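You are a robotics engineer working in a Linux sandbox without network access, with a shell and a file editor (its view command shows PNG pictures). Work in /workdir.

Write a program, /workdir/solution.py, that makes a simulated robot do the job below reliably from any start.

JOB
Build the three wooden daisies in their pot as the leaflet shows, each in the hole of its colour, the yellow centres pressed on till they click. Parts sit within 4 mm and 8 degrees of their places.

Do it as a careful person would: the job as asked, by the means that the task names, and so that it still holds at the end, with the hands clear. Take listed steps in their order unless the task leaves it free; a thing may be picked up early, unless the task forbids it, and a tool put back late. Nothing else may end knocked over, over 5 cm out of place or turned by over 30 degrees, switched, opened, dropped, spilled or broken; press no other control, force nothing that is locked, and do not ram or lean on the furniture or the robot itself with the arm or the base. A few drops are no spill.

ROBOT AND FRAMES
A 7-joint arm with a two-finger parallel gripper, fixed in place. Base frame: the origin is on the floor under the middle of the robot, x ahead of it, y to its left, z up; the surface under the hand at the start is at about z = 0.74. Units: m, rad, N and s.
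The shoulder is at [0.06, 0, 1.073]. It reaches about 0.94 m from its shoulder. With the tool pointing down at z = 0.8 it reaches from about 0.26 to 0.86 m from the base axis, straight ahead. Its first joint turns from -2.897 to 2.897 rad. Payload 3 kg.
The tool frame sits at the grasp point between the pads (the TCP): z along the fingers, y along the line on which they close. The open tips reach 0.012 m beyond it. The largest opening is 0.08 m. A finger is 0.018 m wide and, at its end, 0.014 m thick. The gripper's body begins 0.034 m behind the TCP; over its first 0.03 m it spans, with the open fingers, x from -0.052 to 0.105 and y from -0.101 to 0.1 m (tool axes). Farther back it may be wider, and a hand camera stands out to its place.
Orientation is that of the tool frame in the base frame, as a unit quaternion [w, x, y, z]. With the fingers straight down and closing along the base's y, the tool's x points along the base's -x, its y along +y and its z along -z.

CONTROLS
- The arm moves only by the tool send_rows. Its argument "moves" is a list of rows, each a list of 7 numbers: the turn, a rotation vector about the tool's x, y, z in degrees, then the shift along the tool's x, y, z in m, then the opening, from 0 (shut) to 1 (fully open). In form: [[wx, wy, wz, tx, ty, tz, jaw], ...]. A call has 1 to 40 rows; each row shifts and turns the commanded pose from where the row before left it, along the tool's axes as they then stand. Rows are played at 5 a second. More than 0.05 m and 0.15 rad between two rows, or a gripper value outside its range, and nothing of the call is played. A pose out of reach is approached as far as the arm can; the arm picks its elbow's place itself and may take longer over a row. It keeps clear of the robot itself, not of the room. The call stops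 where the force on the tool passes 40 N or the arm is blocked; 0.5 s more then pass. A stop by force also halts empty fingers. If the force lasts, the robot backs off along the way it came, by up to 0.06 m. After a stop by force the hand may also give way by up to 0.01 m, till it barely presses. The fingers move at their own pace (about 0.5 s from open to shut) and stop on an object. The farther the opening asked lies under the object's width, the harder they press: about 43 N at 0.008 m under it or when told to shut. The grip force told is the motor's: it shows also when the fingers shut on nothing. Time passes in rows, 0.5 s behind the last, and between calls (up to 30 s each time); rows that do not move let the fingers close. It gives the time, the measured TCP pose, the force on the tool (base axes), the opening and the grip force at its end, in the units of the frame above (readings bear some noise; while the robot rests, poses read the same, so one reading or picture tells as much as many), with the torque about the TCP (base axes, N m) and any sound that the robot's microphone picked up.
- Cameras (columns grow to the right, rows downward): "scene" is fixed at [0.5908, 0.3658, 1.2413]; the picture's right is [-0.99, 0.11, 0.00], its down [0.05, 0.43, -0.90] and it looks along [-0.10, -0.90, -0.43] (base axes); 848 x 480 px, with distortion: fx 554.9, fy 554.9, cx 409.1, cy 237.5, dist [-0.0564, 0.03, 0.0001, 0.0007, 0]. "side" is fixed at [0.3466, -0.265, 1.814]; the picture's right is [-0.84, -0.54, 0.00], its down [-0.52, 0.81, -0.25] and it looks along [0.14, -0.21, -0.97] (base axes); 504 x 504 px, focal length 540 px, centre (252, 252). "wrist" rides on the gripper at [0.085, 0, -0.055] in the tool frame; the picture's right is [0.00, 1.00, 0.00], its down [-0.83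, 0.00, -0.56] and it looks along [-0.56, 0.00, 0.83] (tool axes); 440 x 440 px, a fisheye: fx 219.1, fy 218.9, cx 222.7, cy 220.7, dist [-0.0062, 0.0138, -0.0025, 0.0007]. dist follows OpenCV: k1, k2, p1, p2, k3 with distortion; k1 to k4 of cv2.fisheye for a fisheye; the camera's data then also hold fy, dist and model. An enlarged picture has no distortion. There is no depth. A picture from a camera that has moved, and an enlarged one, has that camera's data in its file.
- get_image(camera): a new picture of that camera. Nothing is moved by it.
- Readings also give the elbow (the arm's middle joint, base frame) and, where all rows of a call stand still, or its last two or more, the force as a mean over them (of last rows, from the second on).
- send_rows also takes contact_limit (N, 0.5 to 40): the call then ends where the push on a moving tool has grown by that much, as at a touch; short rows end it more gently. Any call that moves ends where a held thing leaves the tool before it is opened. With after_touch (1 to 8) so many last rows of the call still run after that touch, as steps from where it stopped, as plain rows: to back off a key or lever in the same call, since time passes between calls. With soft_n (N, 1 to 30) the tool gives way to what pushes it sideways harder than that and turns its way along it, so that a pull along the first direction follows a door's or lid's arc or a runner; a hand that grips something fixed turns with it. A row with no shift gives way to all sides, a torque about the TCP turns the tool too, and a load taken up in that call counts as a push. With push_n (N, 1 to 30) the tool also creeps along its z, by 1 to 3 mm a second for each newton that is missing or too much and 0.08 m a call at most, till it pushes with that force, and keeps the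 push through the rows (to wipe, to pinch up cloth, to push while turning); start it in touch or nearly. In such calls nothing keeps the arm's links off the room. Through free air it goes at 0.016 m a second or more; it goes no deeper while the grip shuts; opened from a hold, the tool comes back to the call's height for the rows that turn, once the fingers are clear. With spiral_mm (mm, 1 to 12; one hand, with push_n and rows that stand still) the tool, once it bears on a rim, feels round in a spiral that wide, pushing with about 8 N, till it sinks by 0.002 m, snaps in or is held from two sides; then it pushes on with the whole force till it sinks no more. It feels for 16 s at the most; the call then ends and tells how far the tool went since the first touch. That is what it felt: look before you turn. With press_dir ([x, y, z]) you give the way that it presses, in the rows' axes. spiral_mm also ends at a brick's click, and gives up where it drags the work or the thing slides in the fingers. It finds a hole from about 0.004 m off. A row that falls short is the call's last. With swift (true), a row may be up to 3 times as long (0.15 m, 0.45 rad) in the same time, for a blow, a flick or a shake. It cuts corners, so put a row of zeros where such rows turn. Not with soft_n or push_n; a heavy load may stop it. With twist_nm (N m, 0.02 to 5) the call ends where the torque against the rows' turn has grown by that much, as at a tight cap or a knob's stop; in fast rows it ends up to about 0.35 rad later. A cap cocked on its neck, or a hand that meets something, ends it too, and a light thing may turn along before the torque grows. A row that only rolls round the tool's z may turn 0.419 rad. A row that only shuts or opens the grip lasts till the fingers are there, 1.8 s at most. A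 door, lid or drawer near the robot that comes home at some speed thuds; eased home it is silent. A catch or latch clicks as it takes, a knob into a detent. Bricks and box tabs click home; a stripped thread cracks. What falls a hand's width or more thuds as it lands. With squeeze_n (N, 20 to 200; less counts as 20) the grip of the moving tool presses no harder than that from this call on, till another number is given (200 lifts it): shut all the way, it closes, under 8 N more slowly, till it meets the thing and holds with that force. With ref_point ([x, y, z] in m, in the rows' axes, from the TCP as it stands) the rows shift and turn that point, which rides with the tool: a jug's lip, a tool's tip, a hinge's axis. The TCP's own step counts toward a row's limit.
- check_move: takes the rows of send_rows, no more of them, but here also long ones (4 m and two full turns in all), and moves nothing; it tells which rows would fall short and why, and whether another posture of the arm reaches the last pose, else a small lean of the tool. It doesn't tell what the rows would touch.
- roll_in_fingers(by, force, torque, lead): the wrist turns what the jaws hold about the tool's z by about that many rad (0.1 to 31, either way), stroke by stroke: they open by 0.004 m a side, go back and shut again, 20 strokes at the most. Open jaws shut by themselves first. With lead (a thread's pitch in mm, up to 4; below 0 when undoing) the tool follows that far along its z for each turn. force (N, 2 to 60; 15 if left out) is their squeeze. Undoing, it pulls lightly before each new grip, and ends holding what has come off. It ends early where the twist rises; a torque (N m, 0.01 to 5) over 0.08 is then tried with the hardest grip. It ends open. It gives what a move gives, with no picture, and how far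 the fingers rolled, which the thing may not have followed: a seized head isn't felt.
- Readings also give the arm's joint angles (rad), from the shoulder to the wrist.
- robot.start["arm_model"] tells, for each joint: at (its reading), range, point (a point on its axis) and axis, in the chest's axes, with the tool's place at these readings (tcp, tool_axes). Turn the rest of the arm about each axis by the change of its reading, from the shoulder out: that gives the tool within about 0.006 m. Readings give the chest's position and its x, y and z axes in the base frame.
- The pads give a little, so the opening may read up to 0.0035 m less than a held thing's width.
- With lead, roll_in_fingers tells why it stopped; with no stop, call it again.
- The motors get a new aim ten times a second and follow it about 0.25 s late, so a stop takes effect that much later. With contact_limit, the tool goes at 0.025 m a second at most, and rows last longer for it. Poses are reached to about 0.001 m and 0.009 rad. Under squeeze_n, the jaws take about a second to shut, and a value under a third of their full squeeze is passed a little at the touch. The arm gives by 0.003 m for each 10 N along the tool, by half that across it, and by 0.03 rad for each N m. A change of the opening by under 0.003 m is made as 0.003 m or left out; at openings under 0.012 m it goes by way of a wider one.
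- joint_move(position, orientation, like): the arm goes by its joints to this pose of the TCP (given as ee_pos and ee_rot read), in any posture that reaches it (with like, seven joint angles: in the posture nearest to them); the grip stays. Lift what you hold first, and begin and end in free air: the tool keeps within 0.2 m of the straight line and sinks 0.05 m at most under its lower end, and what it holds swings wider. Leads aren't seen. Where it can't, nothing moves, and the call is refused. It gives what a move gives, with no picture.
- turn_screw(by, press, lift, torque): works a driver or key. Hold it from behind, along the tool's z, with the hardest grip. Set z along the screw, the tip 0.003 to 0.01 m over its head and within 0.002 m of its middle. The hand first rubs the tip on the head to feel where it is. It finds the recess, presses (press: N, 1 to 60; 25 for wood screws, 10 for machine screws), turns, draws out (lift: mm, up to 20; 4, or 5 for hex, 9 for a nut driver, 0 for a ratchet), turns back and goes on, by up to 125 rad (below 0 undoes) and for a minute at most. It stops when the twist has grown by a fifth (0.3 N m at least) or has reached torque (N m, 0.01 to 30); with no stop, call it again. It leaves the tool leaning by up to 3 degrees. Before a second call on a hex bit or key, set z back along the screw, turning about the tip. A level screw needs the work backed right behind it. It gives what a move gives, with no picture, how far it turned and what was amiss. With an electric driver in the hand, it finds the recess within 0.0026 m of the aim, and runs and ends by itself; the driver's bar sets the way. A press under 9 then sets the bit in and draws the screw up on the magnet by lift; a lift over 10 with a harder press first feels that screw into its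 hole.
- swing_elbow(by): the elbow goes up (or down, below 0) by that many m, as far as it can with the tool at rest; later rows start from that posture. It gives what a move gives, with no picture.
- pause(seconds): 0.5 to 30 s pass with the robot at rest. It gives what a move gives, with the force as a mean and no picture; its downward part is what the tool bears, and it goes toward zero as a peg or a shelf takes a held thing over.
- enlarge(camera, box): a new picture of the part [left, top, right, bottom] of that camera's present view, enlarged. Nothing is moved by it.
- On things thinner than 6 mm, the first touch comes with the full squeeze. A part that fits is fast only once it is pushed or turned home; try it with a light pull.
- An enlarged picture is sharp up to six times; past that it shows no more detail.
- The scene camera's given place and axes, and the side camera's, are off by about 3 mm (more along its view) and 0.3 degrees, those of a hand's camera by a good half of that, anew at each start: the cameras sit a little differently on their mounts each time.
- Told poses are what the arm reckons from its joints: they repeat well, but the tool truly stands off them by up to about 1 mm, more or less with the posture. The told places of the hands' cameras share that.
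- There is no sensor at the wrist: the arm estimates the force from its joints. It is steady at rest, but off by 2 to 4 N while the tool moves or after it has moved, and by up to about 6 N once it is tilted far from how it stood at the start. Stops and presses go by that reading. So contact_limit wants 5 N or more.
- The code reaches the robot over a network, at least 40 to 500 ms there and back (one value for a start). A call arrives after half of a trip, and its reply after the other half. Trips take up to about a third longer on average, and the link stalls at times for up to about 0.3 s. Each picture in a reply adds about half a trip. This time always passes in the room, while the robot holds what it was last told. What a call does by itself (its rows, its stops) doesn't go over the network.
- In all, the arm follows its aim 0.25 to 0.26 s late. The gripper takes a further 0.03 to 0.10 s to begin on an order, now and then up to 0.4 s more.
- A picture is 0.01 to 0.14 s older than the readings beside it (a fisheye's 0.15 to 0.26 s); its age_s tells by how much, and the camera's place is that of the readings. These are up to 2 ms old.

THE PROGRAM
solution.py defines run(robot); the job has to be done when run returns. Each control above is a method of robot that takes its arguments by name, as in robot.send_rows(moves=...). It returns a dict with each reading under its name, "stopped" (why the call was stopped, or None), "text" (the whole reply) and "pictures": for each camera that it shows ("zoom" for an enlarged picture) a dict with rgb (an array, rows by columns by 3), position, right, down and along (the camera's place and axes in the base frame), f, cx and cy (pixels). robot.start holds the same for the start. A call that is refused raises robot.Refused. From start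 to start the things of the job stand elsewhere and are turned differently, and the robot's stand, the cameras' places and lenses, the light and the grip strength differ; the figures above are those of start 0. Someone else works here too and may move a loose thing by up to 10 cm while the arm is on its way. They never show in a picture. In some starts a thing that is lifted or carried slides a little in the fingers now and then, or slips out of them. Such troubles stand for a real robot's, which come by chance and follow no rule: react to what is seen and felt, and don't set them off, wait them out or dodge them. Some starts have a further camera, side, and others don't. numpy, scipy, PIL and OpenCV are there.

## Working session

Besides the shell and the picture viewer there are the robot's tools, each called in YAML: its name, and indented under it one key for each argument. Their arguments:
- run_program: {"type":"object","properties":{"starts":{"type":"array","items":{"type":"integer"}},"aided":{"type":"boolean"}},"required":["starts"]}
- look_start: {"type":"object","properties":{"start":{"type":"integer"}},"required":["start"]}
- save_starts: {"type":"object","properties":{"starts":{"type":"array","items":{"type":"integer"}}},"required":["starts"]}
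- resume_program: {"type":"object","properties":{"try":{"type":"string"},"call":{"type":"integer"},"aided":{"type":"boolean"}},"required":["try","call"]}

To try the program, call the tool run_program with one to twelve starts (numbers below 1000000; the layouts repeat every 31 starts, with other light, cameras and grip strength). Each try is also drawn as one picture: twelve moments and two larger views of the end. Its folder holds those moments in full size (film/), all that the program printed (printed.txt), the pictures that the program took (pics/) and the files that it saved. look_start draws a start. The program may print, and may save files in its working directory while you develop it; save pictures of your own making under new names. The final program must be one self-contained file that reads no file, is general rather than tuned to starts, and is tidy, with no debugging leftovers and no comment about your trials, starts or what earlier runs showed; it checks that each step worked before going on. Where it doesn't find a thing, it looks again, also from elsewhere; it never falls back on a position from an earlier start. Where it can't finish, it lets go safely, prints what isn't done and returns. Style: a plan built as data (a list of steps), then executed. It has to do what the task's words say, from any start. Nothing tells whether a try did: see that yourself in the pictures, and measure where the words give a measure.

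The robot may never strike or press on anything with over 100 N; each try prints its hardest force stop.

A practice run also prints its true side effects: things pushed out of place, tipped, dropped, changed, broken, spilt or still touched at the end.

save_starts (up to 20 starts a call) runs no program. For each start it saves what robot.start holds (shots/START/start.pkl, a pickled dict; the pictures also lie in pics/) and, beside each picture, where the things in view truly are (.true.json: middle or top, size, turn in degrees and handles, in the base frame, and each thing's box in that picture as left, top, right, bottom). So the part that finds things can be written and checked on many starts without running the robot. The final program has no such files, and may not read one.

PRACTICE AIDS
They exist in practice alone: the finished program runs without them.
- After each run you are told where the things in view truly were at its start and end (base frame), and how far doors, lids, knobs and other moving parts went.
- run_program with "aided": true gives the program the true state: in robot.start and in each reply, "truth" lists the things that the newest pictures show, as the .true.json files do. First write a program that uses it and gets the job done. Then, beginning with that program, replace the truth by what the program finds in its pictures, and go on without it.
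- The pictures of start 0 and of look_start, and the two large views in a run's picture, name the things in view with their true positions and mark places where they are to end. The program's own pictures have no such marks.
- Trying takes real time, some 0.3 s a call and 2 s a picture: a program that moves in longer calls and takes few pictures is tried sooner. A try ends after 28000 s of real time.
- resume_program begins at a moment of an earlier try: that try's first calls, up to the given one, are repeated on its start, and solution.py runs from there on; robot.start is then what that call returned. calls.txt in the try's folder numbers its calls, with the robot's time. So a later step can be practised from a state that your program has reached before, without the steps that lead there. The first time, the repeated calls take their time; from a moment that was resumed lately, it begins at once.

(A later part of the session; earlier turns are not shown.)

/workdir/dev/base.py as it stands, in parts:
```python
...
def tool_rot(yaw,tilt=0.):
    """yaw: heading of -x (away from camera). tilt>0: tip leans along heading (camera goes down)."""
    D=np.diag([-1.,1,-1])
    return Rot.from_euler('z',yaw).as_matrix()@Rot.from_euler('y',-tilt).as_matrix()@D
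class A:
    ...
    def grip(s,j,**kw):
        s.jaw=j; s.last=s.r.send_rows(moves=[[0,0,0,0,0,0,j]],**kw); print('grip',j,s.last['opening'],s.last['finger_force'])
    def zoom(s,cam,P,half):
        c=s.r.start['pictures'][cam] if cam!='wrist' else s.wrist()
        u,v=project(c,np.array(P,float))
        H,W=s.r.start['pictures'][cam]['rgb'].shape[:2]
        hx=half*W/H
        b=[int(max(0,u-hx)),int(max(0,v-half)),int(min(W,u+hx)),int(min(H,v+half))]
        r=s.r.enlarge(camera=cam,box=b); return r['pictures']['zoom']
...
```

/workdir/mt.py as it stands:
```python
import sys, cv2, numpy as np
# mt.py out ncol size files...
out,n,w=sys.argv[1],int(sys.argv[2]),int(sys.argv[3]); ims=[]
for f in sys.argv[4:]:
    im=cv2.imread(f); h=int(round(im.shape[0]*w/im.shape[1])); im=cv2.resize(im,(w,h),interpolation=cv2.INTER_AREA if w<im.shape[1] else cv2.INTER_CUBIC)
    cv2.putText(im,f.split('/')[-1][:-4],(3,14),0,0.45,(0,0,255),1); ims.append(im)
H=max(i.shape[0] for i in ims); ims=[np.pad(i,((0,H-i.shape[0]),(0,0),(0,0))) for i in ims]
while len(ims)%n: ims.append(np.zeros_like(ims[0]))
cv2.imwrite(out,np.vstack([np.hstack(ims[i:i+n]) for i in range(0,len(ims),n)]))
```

View /tmp/a.png

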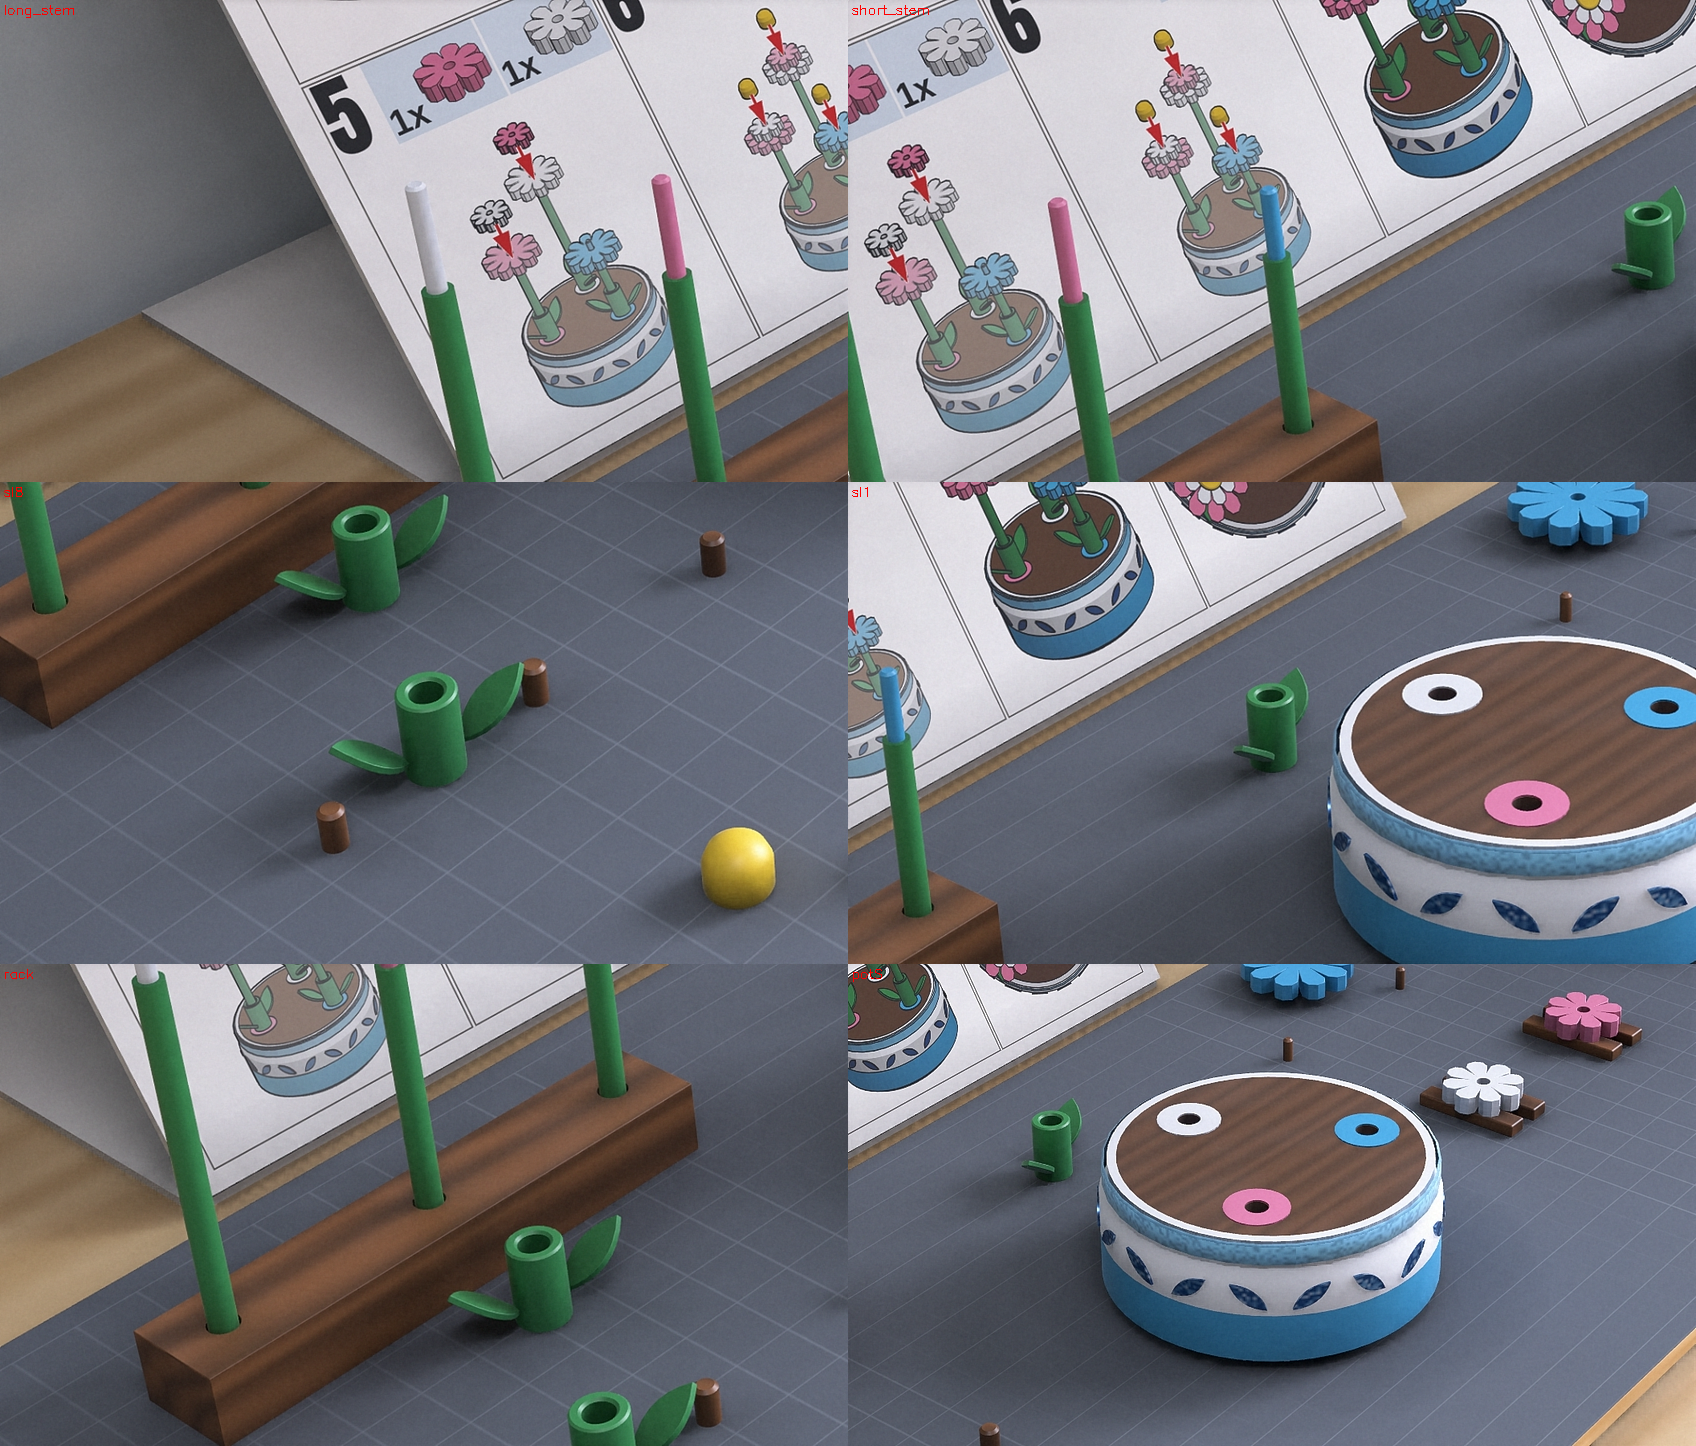

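View /tmp/b.png

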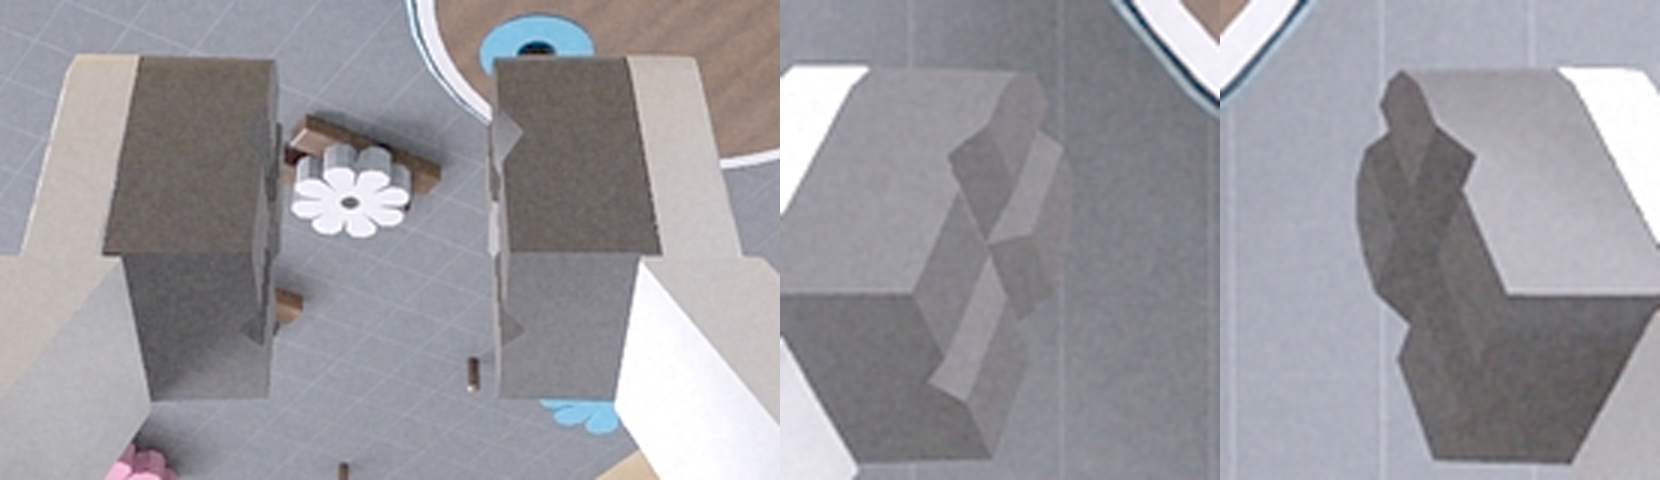

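```bash
cd /workdir; cat >> dev/base.py <<'E'
class B(A):
    def __init__(s,robot):
        A.__init__(s,robot); s.cp,s.cR=s.p,s.R; s.views={}
        s.jaw=min(1.,robot.start['opening']/.08)
    def send(s,rows,**kw):
        s.last=s.r.send_rows(moves=[[float(x) for x in r] for r in rows],**kw); return s.last
    def go(s,p,R=None,step=0.045,quiet=True,**kw):
        p=np.array(p,float); R=s.cR if R is None else R
        w=Rot.from_matrix(s.cR.T@R).as_rotvec(); n=int(max(1,np.ceil(np.linalg.norm(p-s.cp)/step),np.ceil(np.linalg.norm(w)/.14)))
        rows=[];Rc=s.cR
        for i in range(n):
            rows.append([*np.degrees(w/n),*(Rc.T@(p-s.cp)/n),s.jaw]); Rc=Rc@Rot.from_rotvec(w/n).as_matrix()
        for i in range(0,n,40):
            s.send(rows[i:i+40],**kw)
            if s.last['stopped']: break
        s.cp,s.cR=p,R
        if s.last['stopped'] or np.linalg.norm(s.p-p)>.004: s.cp,s.cR=s.p,s.R; quiet=False
        if not quiet or kw: print('go',p,'err',((s.p-p)*1000).round(1),s.last['stopped'],'F',s.last['ft_force'],'open',s.last['opening'],[l for l in s.last['text'].split('\n') if 'sound' in l or 'hear' in l or 'click' in l])
    def settle(s,p,tol=.00035):
        for i in range(10):
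            e=np.array(p)-s.p; e[2]=0
            if np.linalg.norm(e)<tol: break
            s.go(s.cp+.7*e)
        print('settle',i,(e*1000).round(1))
    def snap(s,name,cam,P,half): s.views[name]=dict(s.zoom(cam,P,half),ee_pos=s.p,R=s.R,opening=s.last['opening']); cv2.imwrite(name+'.png',s.views[name]['rgb'][:,:,::-1]); pickle.dump(s.views,open('views.pkl','wb'))
    def show(s,name):
        r=s.r.get_image(camera='scene')
        for t in r['truth']:
            if name in t['name']: print('   ',t['name'],t['centre'],t['yaw'],t['tilt'],t['foot_top_z'])
E
cat > dev/e4.py <<'E'
def run(robot):
    a=B(robot); U=np.array([0,0,1.]); rad=np.radians
    a.grip(.35)
    for n,xy,top,L,hole,y0,y1,tilt in (('long',(.8,.36),.913,.16,(.72,.07),26,0,20),('medium',(.8,.29),.883,.13,(.66,.1046),21,-60,20),('short',(.8,.22),.855,.102,(.66,.0354),16,60,20)):
        R=tool_rot(rad(y0),rad(tilt)); g=np.array([*xy,top-.031])
        a.go([a.p[0],a.p[1],1.0]); a.go([g[0]-.03,g[1]-.01,.99],R); a.go(g+.05*U); a.snap(n+'_pre','wrist',g,70)
        a.go(g,step=.01,contact_limit=8); a.grip(0.,squeeze_n=30); a.snap(n+'_g','wrist',g-.03*U,100)
        a.go(g+.035*U,step=.006,quiet=False); a.snap(n+'_h','wrist',a.p-.04*U,100); a.show(n+' stem')
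        a.go([g[0]-.03,g[1]-.02,1.0]); R=tool_rot(rad(y1),rad(tilt)); d=L-.031
        a.go([*hole,1.0],R); t=np.array([*hole,.805+d+.004]); a.go(t); a.settle(t); a.snap(n+'_w','wrist',[*hole,.81],36);a.snap(n+'_s','scene',[*hole,.81],40)
        a.go(a.cp-.06*U,step=.003,contact_limit=6); print(n,'depth',.805+d-a.p[2]); a.show(n+' stem')
        if .805+d-a.p[2]<.004:
            a.send([[0,0,0,0,0,0,0]],push_n=8,spiral_mm=3,press_dir=[float(x) for x in a.R.T@-U]); print(a.last['text']); a.cp,a.cR=a.p,a.R
            a.go(a.cp-.04*U,step=.003,contact_limit=6); print(n,'depth',.805+d-a.p[2])
        a.go(a.cp+.001*U); a.grip(.35); a.go(a.cp+.06*U); a.show(n+' stem')
    a.go([.6,.07,1.02],tool_rot(0)); a.snap('all','scene',[.68,.07,.86],70); a.show('')
E
cat dev/base.py dev/e4.py > solution.py
```

```text
(no output)
```

run_program:
  starts: [1]
  aided: true

```text
start 1: the program ran to its end; ended at 103 s after 91 calls; force stops 0; side effects: none; picture: runs/007_start1/film.png
truly, at the start (base frame, m): short stem middle [0.8, 0.22, 0.804], turned -90.0 degrees; leaf sleeve middle [0.799, 0.064, 0.762], turned -68.0 degrees; large blue bloom middle [0.82, -0.136, 0.756], turned -32.0 degrees; medium stem middle [0.8, 0.29, 0.818], turned -90.0 degrees; leaf sleeve middle [0.759, 0.287, 0.762], turned -100.0 degrees; large pink bloom middle [0.7, -0.297, 0.756], turned 173.0 degrees; small white bloom middle [0.685, -0.09, 0.759], turned -90.0 degrees; long stem middle [0.8, 0.36, 0.833], turned -90.0 degrees; leaf sleeve middle [0.691, 0.325, 0.762], turned -105.0 degrees; large white bloom middle [0.818, -0.292, 0.756], turned 85.0 degrees; small pink bloom middle [0.685, -0.175, 0.759], turned -90.0 degrees; daisy centre middle [0.59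, 0.22, 0.756], turned -90.0 degrees; daisy centre middle [0.599, 0.309, 0.756], turned -153.0 degrees; daisy centre middle [0.488, 0.351, 0.749], turned -92.0 degrees; daisy pot middle [0.68, 0.07, 0.777], turned -90.0 degrees; daisy work board middle [0.7, 0.07, 0.756], turned -90.0 degrees
truly, at the end (base frame, m): short stem middle [0.66, 0.036, 0.832], turned -45.0 degrees; leaf sleeve middle [0.799, 0.064, 0.762], turned -68.0 degrees; large blue bloom middle [0.82, -0.136, 0.756], turned -32.0 degrees; medium stem middle [0.66, 0.105, 0.846], turned -169.0 degrees; leaf sleeve middle [0.759, 0.287, 0.762], turned -100.0 degrees; large pink bloom middle [0.7, -0.297, 0.756], turned 173.0 degrees; small white bloom middle [0.685, -0.09, 0.759], turned -90.0 degrees; long stem middle [0.72, 0.071, 0.861], turned -115.0 degrees; leaf sleeve middle [0.691, 0.325, 0.762], turned -105.0 degrees; large white bloom middle [0.818, -0.292, 0.756], turned 85.0 degrees; small pink bloom middle [0.685, -0.175, 0.759], turned -90.0 degrees; daisy centre middle [0.59, 0.22, 0.756], turned -90.0 degrees; daisy centre middle [0.599, 0.309, 0.756], turned -153.0 degrees; daisy centre middle [0.488, 0.351, 0.749], turned -92.0 degrees; daisy pot middle [0.68, 0.07, 0.777], turned -90.0 degrees; daisy work board middle [0.7, 0.07, 0.756], turned -90.0 degrees
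2410000000000001
    long stem [0.72, 0.07, 0.861] -115.0 0 [0.781, 0.941]
grip 0.35 0.0281 0.2
    long stem [0.72, 0.071, 0.861] -115.0 0 [0.781, 0.941]
go [0.8   0.29  0.852] err [-0.3 -0.3 -0.5] None F [0.4, 1.2, 1.5] open 0.0281 []
grip 0.0 0.007 25.3
go [0.8   0.29  0.887] err [-0.3  0.2  0.2] None F [0.0, 1.3, 1.6] open 0.0072 []
    medium stem [0.8, 0.291, 0.853] -89.0 0 [0.788, 0.918]
settle 9 [0.1 0.9 0. ]
go [0.66   0.1043 0.848 ] err [ 0.5  1.1 31.4] stopped in row 12: the force on the tool changed by as much as was asked; the commanded pose now lies on the row's line, as far along as the tool got F [-1.2, 1.2, 3.6] open 0.0072 []
medium depth 0.024600000000000066
    medium stem [0.66, 0.105, 0.846] -170.0 0 [0.781, 0.911]
grip 0.35 0.0282 0.1
    medium stem [0.66, 0.105, 0.846] -169.0 0 [0.781, 0.911]
go [0.8   0.22  0.824] err [ 0.1 -0.9 -0.1] None F [0.1, 0.4, 0.8] open 0.0282 []
grip 0.0 0.0076 25.2
go [0.8   0.22  0.859] err [-0.2 -1.1 -0.5] None F [-1.4, 0.0, 0.0] open 0.0076 []
    short stem [0.8, 0.219, 0.839] -89.0 0 [0.788, 0.89]
settle 4 [-0.3  0.   0. ]
go [0.6601 0.036  0.82  ] err [-0.1 -0.8 31.7] stopped in row 12: the force on the tool changed by as much as was asked; the commanded pose now lies on the row's line, as far along as the tool got F [-1.1, 0.6, 1.2] open 0.0076 []
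short depth 0.02429999999999999
    short stem [0.66, 0.036, 0.832] -45.0 0 [0.781, 0.883]
grip 0.35 0.0278 0.2
    short stem [0.66, 0.036, 0.832] -45.0 0 [0.781, 0.883]
    short stem [0.66, 0.036, 0.832] -45.0 0 [0.781, 0.883]
    leaf sleeve [0.799, 0.064, 0.762] -68.0 0 [0.749, 0.775]
    large blue bloom [0.82, -0.136, 0.756] -32.0 0 [0.749, 0.763]
    medium stem [0.66, 0.105, 0.846] -169.0 0 [0.781, 0.911]
    leaf sleeve [0.759, 0.287, 0.762] -100.0 0 [0.749, 0.775]
    large pink bloom [0.7, -0.297, 0.756] 173.0 0 [0.749, 0.763]
    small white bloom [0.685, -0.09, 0.759] -90.0 0 [0.755, 0.763]
    long stem [0.72, 0.071, 0.861] -115.0 0 [0.781, 0.941]
    leaf sleeve [0.691, 0.325, 0.762] -105.0 0 [0.749, 0.775]
    large white bloom [0.818, -0.292, 0.756] 85.0 0 [0.749, 0.763]
    small pink bloom [0.685, -0.175, 0.759] -90.0 0 [0.755, 0.763]
    daisy centre [0.59, 0.22, 0.756] -90.0 0 [0.749, 0.764]
    daisy centre [0.599, 0.309, 0.756] -153.0 0 [0.749, 0.764]
    daisy centre [0.488, 0.351, 0.749] -92.0 90 [0.74, 0.757]
    daisy pot [0.68, 0.07, 0.777] -90.0 0 [0.749, 0.805]
    daisy work board [0.7, 0.07, 0.756] -90.0 0 [0.74, 0.773]
```

```bash
cd /workdir; tail -3 runs/007_start1/calls.txt; python3 - <<'E'
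s=open('dev/base.py').read()
s=s.replace("""        A.__init__(s,robot); s.cp,s.cR=s.p,s.R; s.views={}""","""        r=robot.pause(seconds=.5); r['pictures']={c:robot.get_image(camera=c)['pictures'][c] for c in ('scene','wrist')}; robot.start=r
        A.__init__(s,robot); s.cp,s.cR=s.p,s.R; s.views={}""")
s=s.replace("s.last['stopped'],'F',s.last['ft_force'],'open'","(s.last['stopped'] or '')[:40],'F',s.last['ft_force'],'open'")
open('dev/base.py','w').write(s)
E
cat > dev/e5.py <<'E'
def run(robot):
    a=B(robot); U=np.array([0,0,1.]); rad=np.radians
    def find(n,xy): return min((t for t in robot.get_image(camera='scene')['truth'] if t['name']==n),key=lambda t:np.hypot(t['centre'][0]-xy[0],t['centre'][1]-xy[1]))
    B_,P_=((.66,.0356),.883,60),((.66,.1048),.911,-60)
    for i,(n,xy,gz,op,y0,tilt,(hole,top,y1),depth) in enumerate((
        ('leaf sleeve',(.691,.325),.017,.4,75,0,B_,.042),
        ('leaf sleeve',(.799,.064),.017,.4,-68,0,P_,.042),
        ('large pink bloom',(.7,-.297),.016,.9,-7,15,P_,.035),
        ('small white bloom',(.685,-.09),.0155,.6,0,15,P_,.025),
        ('daisy centre',(.599,.309),.0155,.4,20,15,P_,.015))):
        R=tool_rot(rad(y0),rad(tilt)); a.jaw=op
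        a.go([a.p[0],a.p[1],1.0]); a.go([xy[0]-.02,xy[1],1.0],R); t=find(n,xy); a.go([*t['centre'][:2],.81]); t=find(n,xy); foot=t['foot_top_z'][0]
        g=np.array([*t['centre'][:2],foot+gz]); a.go(g+.03*U);a.snap(f'{i}_pre','wrist',t['centre'],70)
        a.go(g,step=.01,contact_limit=8); a.settle(g); a.grip(0.,squeeze_n=30); a.snap(f'{i}_g','wrist',g,70);off=np.array([0,0,a.p[2]-foot])
        a.go(g+.035*U,step=.01); a.snap(f'{i}_h','wrist',a.p,70)
        a.go([g[0]-.02,g[1],1.0]); R=tool_rot(rad(y1),rad(tilt))
        a.go([*hole,1.0],R); t=np.array([*hole,top+.004])+off; a.go(t); a.settle(t); a.snap(f'{i}_w','wrist',[*hole,top],60);a.snap(f'{i}_s','scene',[*hole,top],40)
        a.go(a.cp-(depth+.004)*U,step=.003,contact_limit=6); print(n,'depth',top+off[2]-a.p[2])
        if 'centre' in n:
            a.send([[0,0,0,0,0,0,0]]*3); a.grip(0.,squeeze_n=60)
            for k in range(8):
                a.go(a.cp-.0015*U,step=.001); print('press',round(top+off[2]-a.p[2],4),a.last['ft_force'],[l for l in a.last['text'].split('\n')[12:] if 'chest' not in l], a.last['stopped'])
                if abs(a.last['ft_force'][2])>30: break
            a.go(a.p+.0*U)
        a.grip(op); a.go(a.cp+.07*U); a.show(n); a.show('stem'); a.snap(f'{i}_after','scene',[.68,.07,.86],70)
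E
cat dev/base.py dev/e5.py > solution.py
```

```text
89 102.0 s send_rows
90 102.2 s enlarge
91 102.5 s get_image
```

resume_program:
  try: "007_start1"
  call: 90
  aided: true

```text
start 1: the program ran to its end; ended at 285 s after 171 calls; force stops 0; side effects: none; picture: runs/008_start1/film.png
truly, at the start (base frame, m): short stem middle [0.8, 0.22, 0.804], turned -90.0 degrees; leaf sleeve middle [0.799, 0.064, 0.762], turned -68.0 degrees; large blue bloom middle [0.82, -0.136, 0.756], turned -32.0 degrees; medium stem middle [0.8, 0.29, 0.818], turned -90.0 degrees; leaf sleeve middle [0.759, 0.287, 0.762], turned -100.0 degrees; large pink bloom middle [0.7, -0.297, 0.756], turned 173.0 degrees; small white bloom middle [0.685, -0.09, 0.759], turned -90.0 degrees; long stem middle [0.8, 0.36, 0.833], turned -90.0 degrees; leaf sleeve middle [0.691, 0.325, 0.762], turned -105.0 degrees; large white bloom middle [0.818, -0.292, 0.756], turned 85.0 degrees; small pink bloom middle [0.685, -0.175, 0.759], turned -90.0 degrees; daisy centre middle [0.59, 0.22, 0.756], turned -90.0 degrees; daisy centre middle [0.599, 0.309, 0.756], turned -153.0 degrees; daisy centre middle [0.488, 0.351, 0.749], turned -92.0 degrees; daisy pot middle [0.68, 0.07, 0.777], turned -90.0 degrees; daisy work board middle [0.7, 0.07, 0.756], turned -90.0 degrees
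truly, at the end (base frame, m): short stem middle [0.66, 0.036, 0.832], turned -45.0 degrees; leaf sleeve middle [0.66, 0.105, 0.818], turned -60.0 degrees; large blue bloom middle [0.82, -0.136, 0.756], turned -32.0 degrees; medium stem middle [0.66, 0.105, 0.846], turned -171.0 degrees; leaf sleeve middle [0.759, 0.287, 0.762], turned -100.0 degrees; large pink bloom middle [0.66, 0.105, 0.887], turned 119.0 degrees; small white bloom middle [0.659, 0.105, 0.898], turned -151.0 degrees; long stem middle [0.72, 0.07, 0.861], turned -115.0 degrees; leaf sleeve middle [0.659, 0.035, 0.818], turned -120.0 degrees; large white bloom middle [0.818, -0.292, 0.756], turned 85.0 degrees; small pink bloom middle [0.685, -0.175, 0.759], turned -90.0 degrees; daisy centre middle [0.59, 0.22, 0.756], turned -90.0 degrees; daisy centre middle [0.66, 0.105, 0.911], turned 123.0 degrees; daisy centre middle [0.488, 0.351, 0.749], turned -92.0 degrees; daisy pot middle [0.68, 0.07, 0.777], turned -90.0 degrees; daisy work board middle [0.7, 0.07, 0.756], turned -90.0 degrees
.9 0.0717 0.1
    large pink bloom [0.66, 0.105, 0.887] 120.0 0 [0.88, 0.894]
    short stem [0.66, 0.036, 0.832] -45.0 0 [0.781, 0.883]
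    medium stem [0.66, 0.105, 0.846] -170.0 0 [0.781, 0.911]
    long stem [0.72, 0.07, 0.861] -115.0 0 [0.781, 0.941]
go [ 0.685  -0.09    0.7705] err [-2.3 -1.3  0.5]  F [-1.3, 0.8, 0.8] open 0.0477 []
settle 4 [0.  0.3 0. ]
grip 0.0 0.0347 24.6
settle 4 [0.3 0.1 0. ]
go [0.6611 0.1044 0.9028] err [-0.8  0.5  7.3] stopped in row 10: the force on the tool F [0.9, -0.4, 2.1] open 0.0347 []
small white bloom depth 0.01770000000000005
grip 0.6 0.0475 0.1
    small white bloom [0.659, 0.104, 0.898] -150.0 0 [0.894, 0.902]
    short stem [0.66, 0.036, 0.832] -45.0 0 [0.781, 0.883]
    medium stem [0.66, 0.105, 0.846] -170.0 0 [0.781, 0.91]
    long stem [0.72, 0.07, 0.861] -115.0 0 [0.781, 0.941]
go [0.599  0.309  0.7645] err [ 0.  -0.4 -0.7]  F [-0.4, -0.1, 1.3] open 0.0316 []
settle 9 [ 0.  -0.7  0. ]
grip 0.0 0.0166 24.6
settle 0 [-0.2  0.2  0. ]
go [0.66   0.1048 0.9113] err [ 0.3 -0.3  7. ] stopped in row 6: the force on the tool  F [0.1, -0.1, 1.5] open 0.0166 []
daisy centre depth 0.008000000000000007
grip 0.0 0.0166 25.3
press 0.0082 [-0.2, 0.0, 4.4] ['hardest press of base, trunk or arm so far: 45 N', 'stops so far: 1'] None
press 0.0083 [0.0, 0.2, 6.9] ['hardest press of base, trunk or arm so far: 45 N', 'stops so far: 1'] None
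go [0.6603 0.1045 0.9138] err [0.3 0.4 4.1]  F [0.0, -0.1, 8.5] open 0.0166 []
press 0.0084 [0.0, -0.1, 8.5] ['hardest press of base, trunk or arm so far: 45 N', 'stops so far: 1'] None
press 0.0085 [-0.8, -0.4, 9.3] ['hardest press of base, trunk or arm so far: 45 N', 'stops so far: 1'] None
press 0.0088 [-0.4, -0.5, 12.9] ['hardest press of base, trunk or arm so far: 45 N', 'stops so far: 1'] None
press 0.0096 [-0.9, 0.2, 14.1] ['hardest press of base, trunk or arm so far: 45 N', 'stops so far: 1'] None
press 0.0108 [-0.8, -0.8, 12.9] ['hardest press of base, trunk or arm so far: 45 N', 'stops so far: 1'] None
press 0.0121 [-0.6, -0.8, 13.4] ['hardest press of base, trunk or arm so far: 45 N', 'stops so far: 1'] None
grip 0.4 0.0316 0.1
    daisy centre [0.59, 0.22, 0.756] -90.0 0 [0.749, 0.764]
    daisy centre [0.66, 0.105, 0.911] 123.0 0 [0.904, 0.918]
    daisy centre [0.488, 0.351, 0.749] -92.0 90 [0.74, 0.757]
    short stem [0.66, 0.036, 0.832] -45.0 0 [0.781, 0.883]
    medium stem [0.66, 0.105, 0.846] -171.0 0 [0.781, 0.91]
    long stem [0.72, 0.07, 0.861] -115.0 0 [0.781, 0.941]
```

```bash
cd /workdir; grep -v "stem \[" runs/008_start1/printed.txt | head -32 | cut -c1-200; cd runs/008_start1; python3 ../../mt.py /tmp/a.png 4 440 0_g.png 0_w.png 2_g.png 2_w.png 3_g.png 3_w.png 4_g.png 4_w.png ../007_start1/long_h.png ../007_start1/long_w.png ../007_start1/short_w.png ../007_start1/short_pre.png; python3 ../../mt.py /tmp/b.png 2 848 2_s.png 4_after.png
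```

```text
go [0.691 0.325 0.766] err [-1.6  0.8  0.6]  F [-0.3, -0.1, 0.7] open 0.0316 []
settle 2 [ 0.  -0.2  0. ]
grip 0.0 0.0151 25.0
settle 9 [ 0.5 -0.3  0. ]
go [0.6602 0.035  0.8583] err [-0.6  0.1 -0.8]  F [-1.5, -1.3, 2.9] open 0.0151 []
leaf sleeve depth 0.04279999999999995
grip 0.4 0.0323 0.0
    leaf sleeve [0.799, 0.064, 0.762] -68.0 0 [0.749, 0.775]
    leaf sleeve [0.759, 0.287, 0.762] -100.0 0 [0.749, 0.775]
    leaf sleeve [0.659, 0.035, 0.818] -120.0 0 [0.805, 0.831]
go [0.799 0.064 0.766] err [ 5.4  1.9 16.1] stopped in row 4: the arm was blocked (h F [0.1, -0.6, 0.8] open 0.0323 []
settle 3 [-0.1 -0.2  0. ]
grip 0.0 0.0145 25.4
settle 3 [-0.1 -0.3  0. ]
go [0.6592 0.1049 0.9022] err [ 0.7 -0.2 -0.6]  F [-0.8, 1.6, 1.7] open 0.0145 []
leaf sleeve depth 0.04260000000000008
grip 0.4 0.0325 0.1
    leaf sleeve [0.659, 0.105, 0.818] -60.0 0 [0.805, 0.831]
    leaf sleeve [0.759, 0.287, 0.762] -100.0 0 [0.749, 0.775]
    leaf sleeve [0.659, 0.035, 0.818] -120.0 0 [0.805, 0.831]
go [ 0.7   -0.297  0.765] err [ 0.1 -0.2 -0.2]  F [-0.9, 0.1, 2.3] open 0.0725 []
settle 0 [-0.1  0.2  0. ]
grip 0.0 0.0507 25.6
settle 6 [ 0.  -0.2  0. ]
go [0.659  0.1051 0.8909] err [ 1.4 -0.4  3.9] stopped in row 14: the force on the tool F [-1.5, 0.8, 1.4] open 0.0507 []
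large pink bloom depth 0.031100000000000017
grip 0.9 0.0717 0.1
    large pink bloom [0.66, 0.105, 0.887] 120.0 0 [0.88, 0.894]
go [ 0.685  -0.09    0.7705] err [-2.3 -1.3  0.5]  F [-1.3, 0.8, 0.8] open 0.0477 []
settle 4 [0.  0.3 0. ]
grip 0.0 0.0347 24.6
settle 4 [0.3 0.1 0. ]
```

View /tmp/a.png

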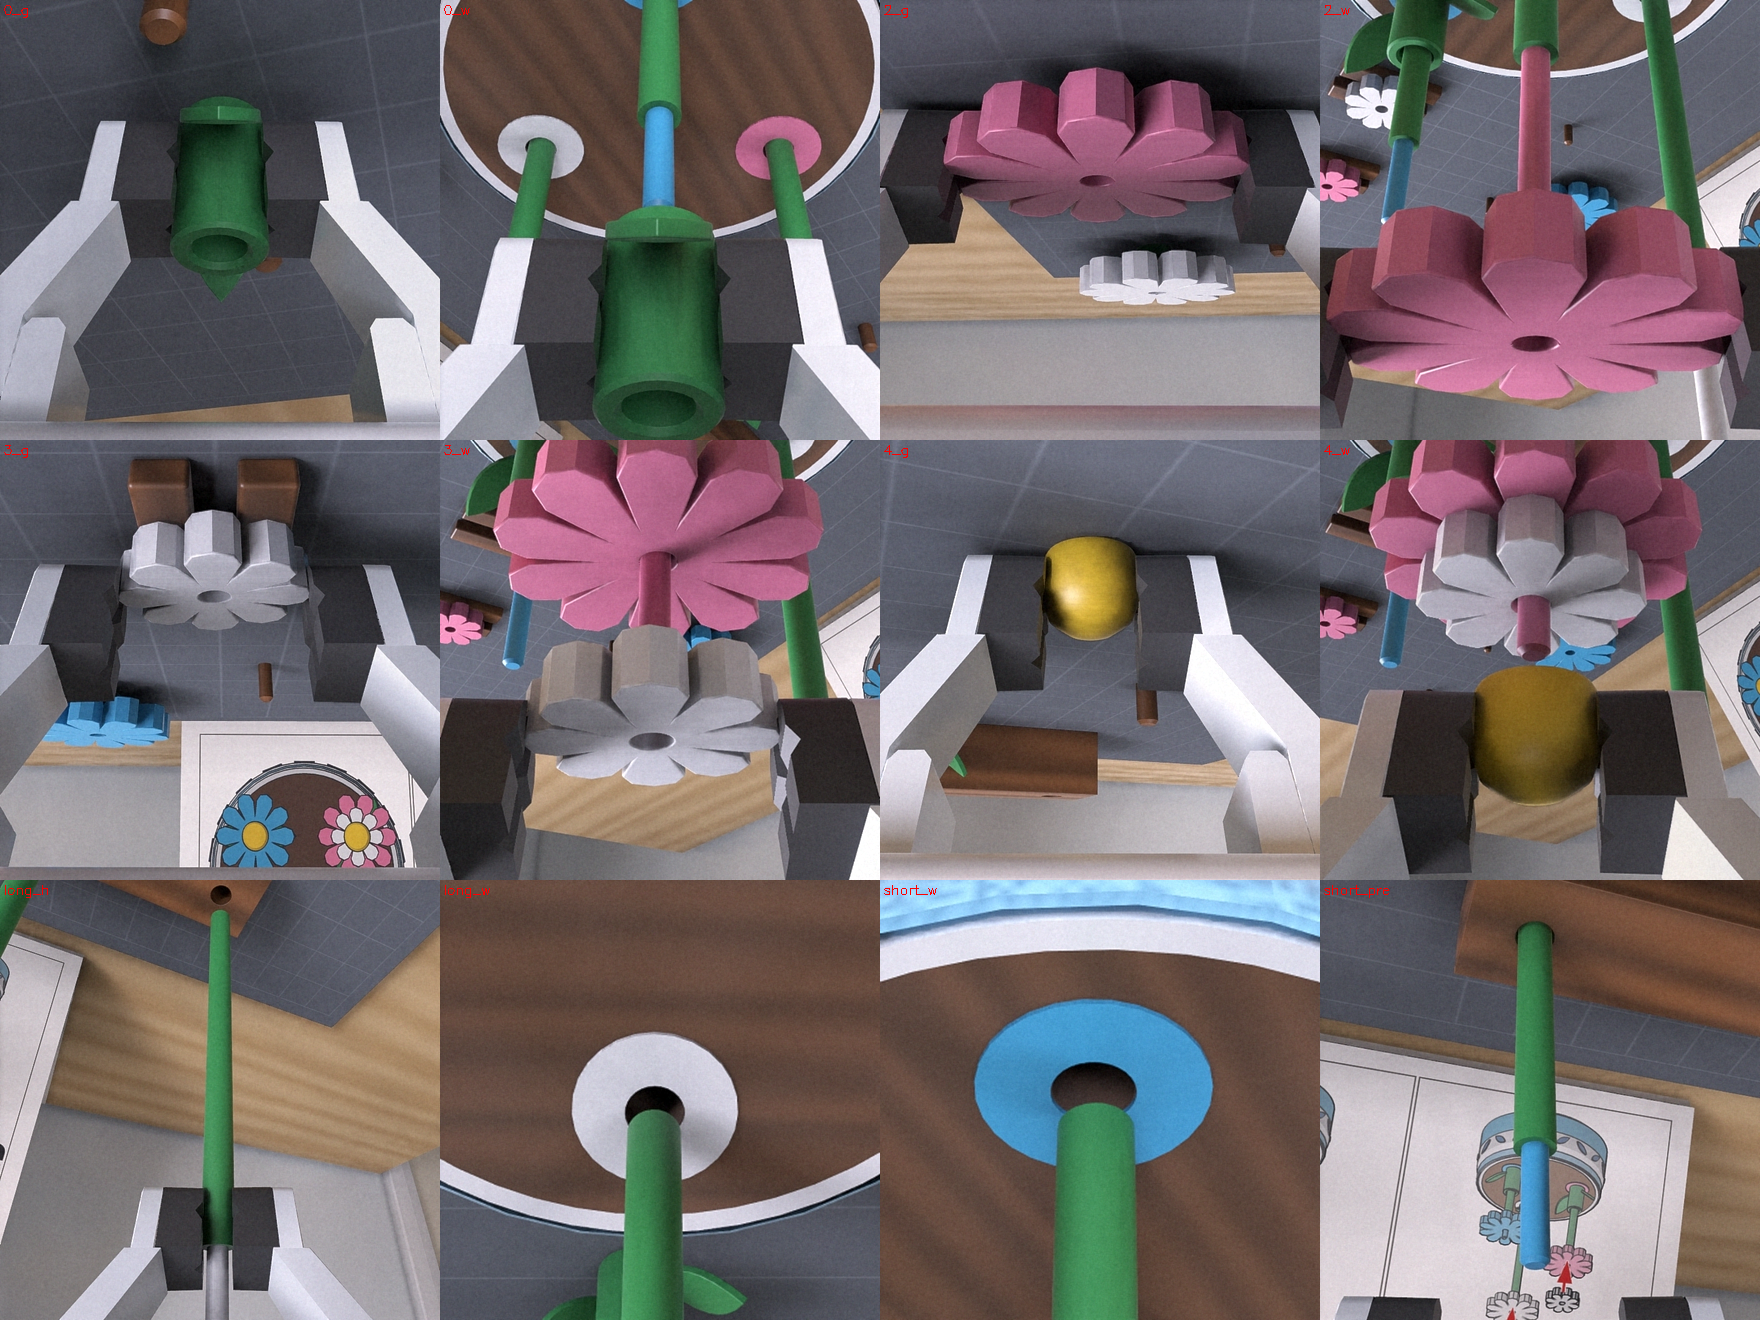

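View /tmp/b.png

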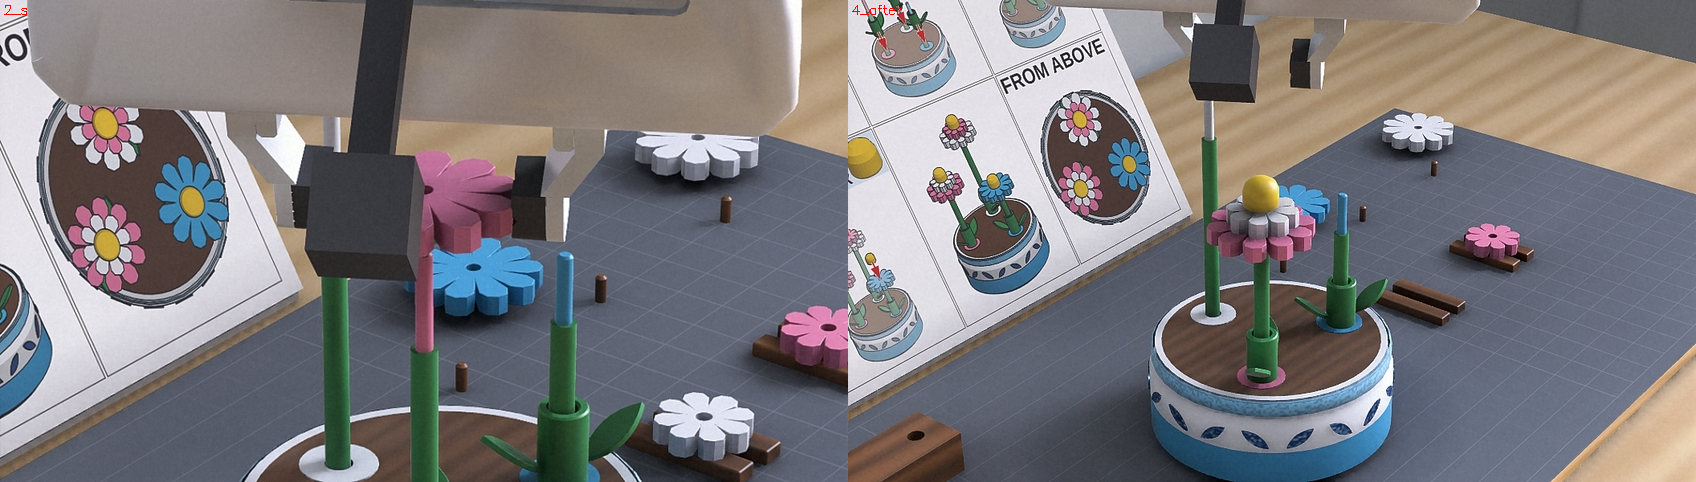

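```bash
cd /workdir; tail -2 runs/008_start1/calls.txt; cat > dev/e6.py <<'E'
def run(robot):
    a=B(robot); U=np.array([0,0,1.]); rad=np.radians
    a.go([.66,.1048,.96],tool_rot(rad(-60))); a.grip(0.); a.go([.66,.1048,.934]); a.snap('p0','scene',[.66,.105,.91],40)
    a.go(a.cp-.01*U,step=.001,contact_limit=5); z0=a.p[2]
    for k in range(12):
        a.send([[0,0,0,0,0,.001,0]]*1); print(k,round((z0-a.p[2])*1000,1),a.last['ft_force'],[l for l in a.last['text'].split('\n')[10:] if 'chest' not in l and 'so far' not in l], a.last['stopped'])
        if abs(a.last['ft_force'][2])>32: break
    print([k for k in a.last])
    a.cp=a.p; a.snap('p1','scene',[.66,.105,.91],40)
    a.go(a.p+.05*U); a.show('centre')
    a.grip(.6); print(a.last['opening']); a.go([.66,.105,1.0],tool_rot(0,0.9)); robot.get_image(camera='wrist')
    a.go([.6,.105,1.0],tool_rot(0,1.3)); robot.get_image(camera='wrist')
    a.go([.66,.105,1.0],tool_rot(0,0.3)); a.go([.72,.02,1.0],tool_rot(0,0.3)); a.grip(1.)
    for n,P in (('l3',[.97,.03,.915]),('l7',[.915,.03,.8]),('l8',[.915,-.065,.8]),('l5',[.915,.17,.8])): a.snap(n,'wrist',P,36)
    a.snap('leaf','wrist',[.94,.07,.86],130)
E
cat dev/base.py dev/e6.py > solution.py
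```

```text
260 284.5 s get_image
261 284.8 s enlarge
```

resume_program:
  try: "008_start1"
  call: 260
  aided: true

```text
start 1: the program ran to its end; ended at 319 s after 36 calls; force stops 0; side effects: none; picture: runs/009_start1/film.png
truly, at the start (base frame, m): short stem middle [0.8, 0.22, 0.804], turned -90.0 degrees; leaf sleeve middle [0.799, 0.064, 0.762], turned -68.0 degrees; large blue bloom middle [0.82, -0.136, 0.756], turned -32.0 degrees; medium stem middle [0.8, 0.29, 0.818], turned -90.0 degrees; leaf sleeve middle [0.759, 0.287, 0.762], turned -100.0 degrees; large pink bloom middle [0.7, -0.297, 0.756], turned 173.0 degrees; small white bloom middle [0.685, -0.09, 0.759], turned -90.0 degrees; long stem middle [0.8, 0.36, 0.833], turned -90.0 degrees; leaf sleeve middle [0.691, 0.325, 0.762], turned -105.0 degrees; large white bloom middle [0.818, -0.292, 0.756], turned 85.0 degrees; small pink bloom middle [0.685, -0.175, 0.759], turned -90.0 degrees; daisy centre middle [0.59, 0.22, 0.756], turned -90.0 degrees; daisy centre middle [0.599, 0.309, 0.756], turned -153.0 degrees; daisy centre middle [0.488, 0.351, 0.749], turned -92.0 degrees; daisy pot middle [0.68, 0.07, 0.777], turned -90.0 degrees; daisy work board middle [0.7, 0.07, 0.756], turned -90.0 degrees
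truly, at the end (base frame, m): short stem middle [0.66, 0.036, 0.832], turned -45.0 degrees; leaf sleeve middle [0.66, 0.105, 0.818], turned -60.0 degrees; large blue bloom middle [0.82, -0.136, 0.756], turned -32.0 degrees; medium stem middle [0.66, 0.105, 0.846], turned -171.0 degrees; leaf sleeve middle [0.759, 0.287, 0.762], turned -100.0 degrees; large pink bloom middle [0.66, 0.105, 0.887], turned 119.0 degrees; small white bloom middle [0.659, 0.105, 0.898], turned -151.0 degrees; long stem middle [0.72, 0.07, 0.861], turned -115.0 degrees; leaf sleeve middle [0.659, 0.035, 0.818], turned -120.0 degrees; large white bloom middle [0.818, -0.292, 0.756], turned 85.0 degrees; small pink bloom middle [0.685, -0.175, 0.759], turned -90.0 degrees; daisy centre middle [0.59, 0.22, 0.756], turned -90.0 degrees; daisy centre middle [0.66, 0.105, 0.91], turned 123.0 degrees; daisy centre middle [0.488, 0.351, 0.749], turned -92.0 degrees; daisy pot middle [0.68, 0.07, 0.777], turned -90.0 degrees; daisy work board middle [0.7, 0.07, 0.756], turned -90.0 degrees
grip 0.0 0.0 19.7
go [0.66   0.1048 0.924 ] err [ 1.2 -0.1  6.7] stopped in row 9: the force on the tool  F [-0.3, -0.5, 0.8] open 0.0 []
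0 -0.1 [-0.1, -0.3, 3.8] [] None
1 0.2 [1.0, -0.5, 5.1] [] None
2 0.0 [0.5, -0.6, 6.1] [] None
3 0.1 [0.1, -0.4, 8.3] [] None
4 0.3 [0.2, -0.8, 9.8] [] None
5 0.5 [-0.1, 0.1, 12.4] [] None
6 0.7 [-0.2, 0.4, 13.5] [] None
7 0.9 [-0.2, 0.4, 13.2] [] None
8 1.5 [-0.2, 1.0, 13.4] [] None
9 2.3 [0.7, 1.4, 15.0] [] None
10 3.1 [1.1, 1.7, 15.5] [] None
11 4.6 [1.6, 1.3, 16.1] ['heard: snap'] None
['stopped', 'text', 'clock', 'ee_pos', 'ee_rot', 'ft_force', 'wrist_torque', 'opening', 'finger_force', 'joint angles', 'elbow', "joints allow a turn about the tool's z of", 'chest position', 'chest axes', 'heard', 'hardest press of base, trunk or arm so far', 'stops so far', 'truth', 'pictures']
go [0.6617 0.1049 0.9761] err [-1.9 -0.2 -7.8]  F [-1.2, 1.2, -0.9] open 0.0 []
    daisy centre [0.59, 0.22, 0.756] -90.0 0 [0.749, 0.764]
    daisy centre [0.659, 0.106, 0.91] 123.0 0 [0.902, 0.917]
    daisy centre [0.488, 0.351, 0.749] -92.0 90 [0.74, 0.757]
grip 0.6 0.0479 0.1
0.0479
grip 1.0 0.08 0.0
```

```bash
cd /workdir/runs/009_start1; ls pics/*wrist.png; python3 ../../mt.py /tmp/a.png 2 700 p0.png p1.png; python3 ../../mt.py /tmp/b.png 3 600 l3.png l7.png l8.png leaf.png $(ls pics/*wrist.png | tail -2)
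```

```text
pics/301_wrist.png
pics/325_wrist.png
pics/327_wrist.png
```

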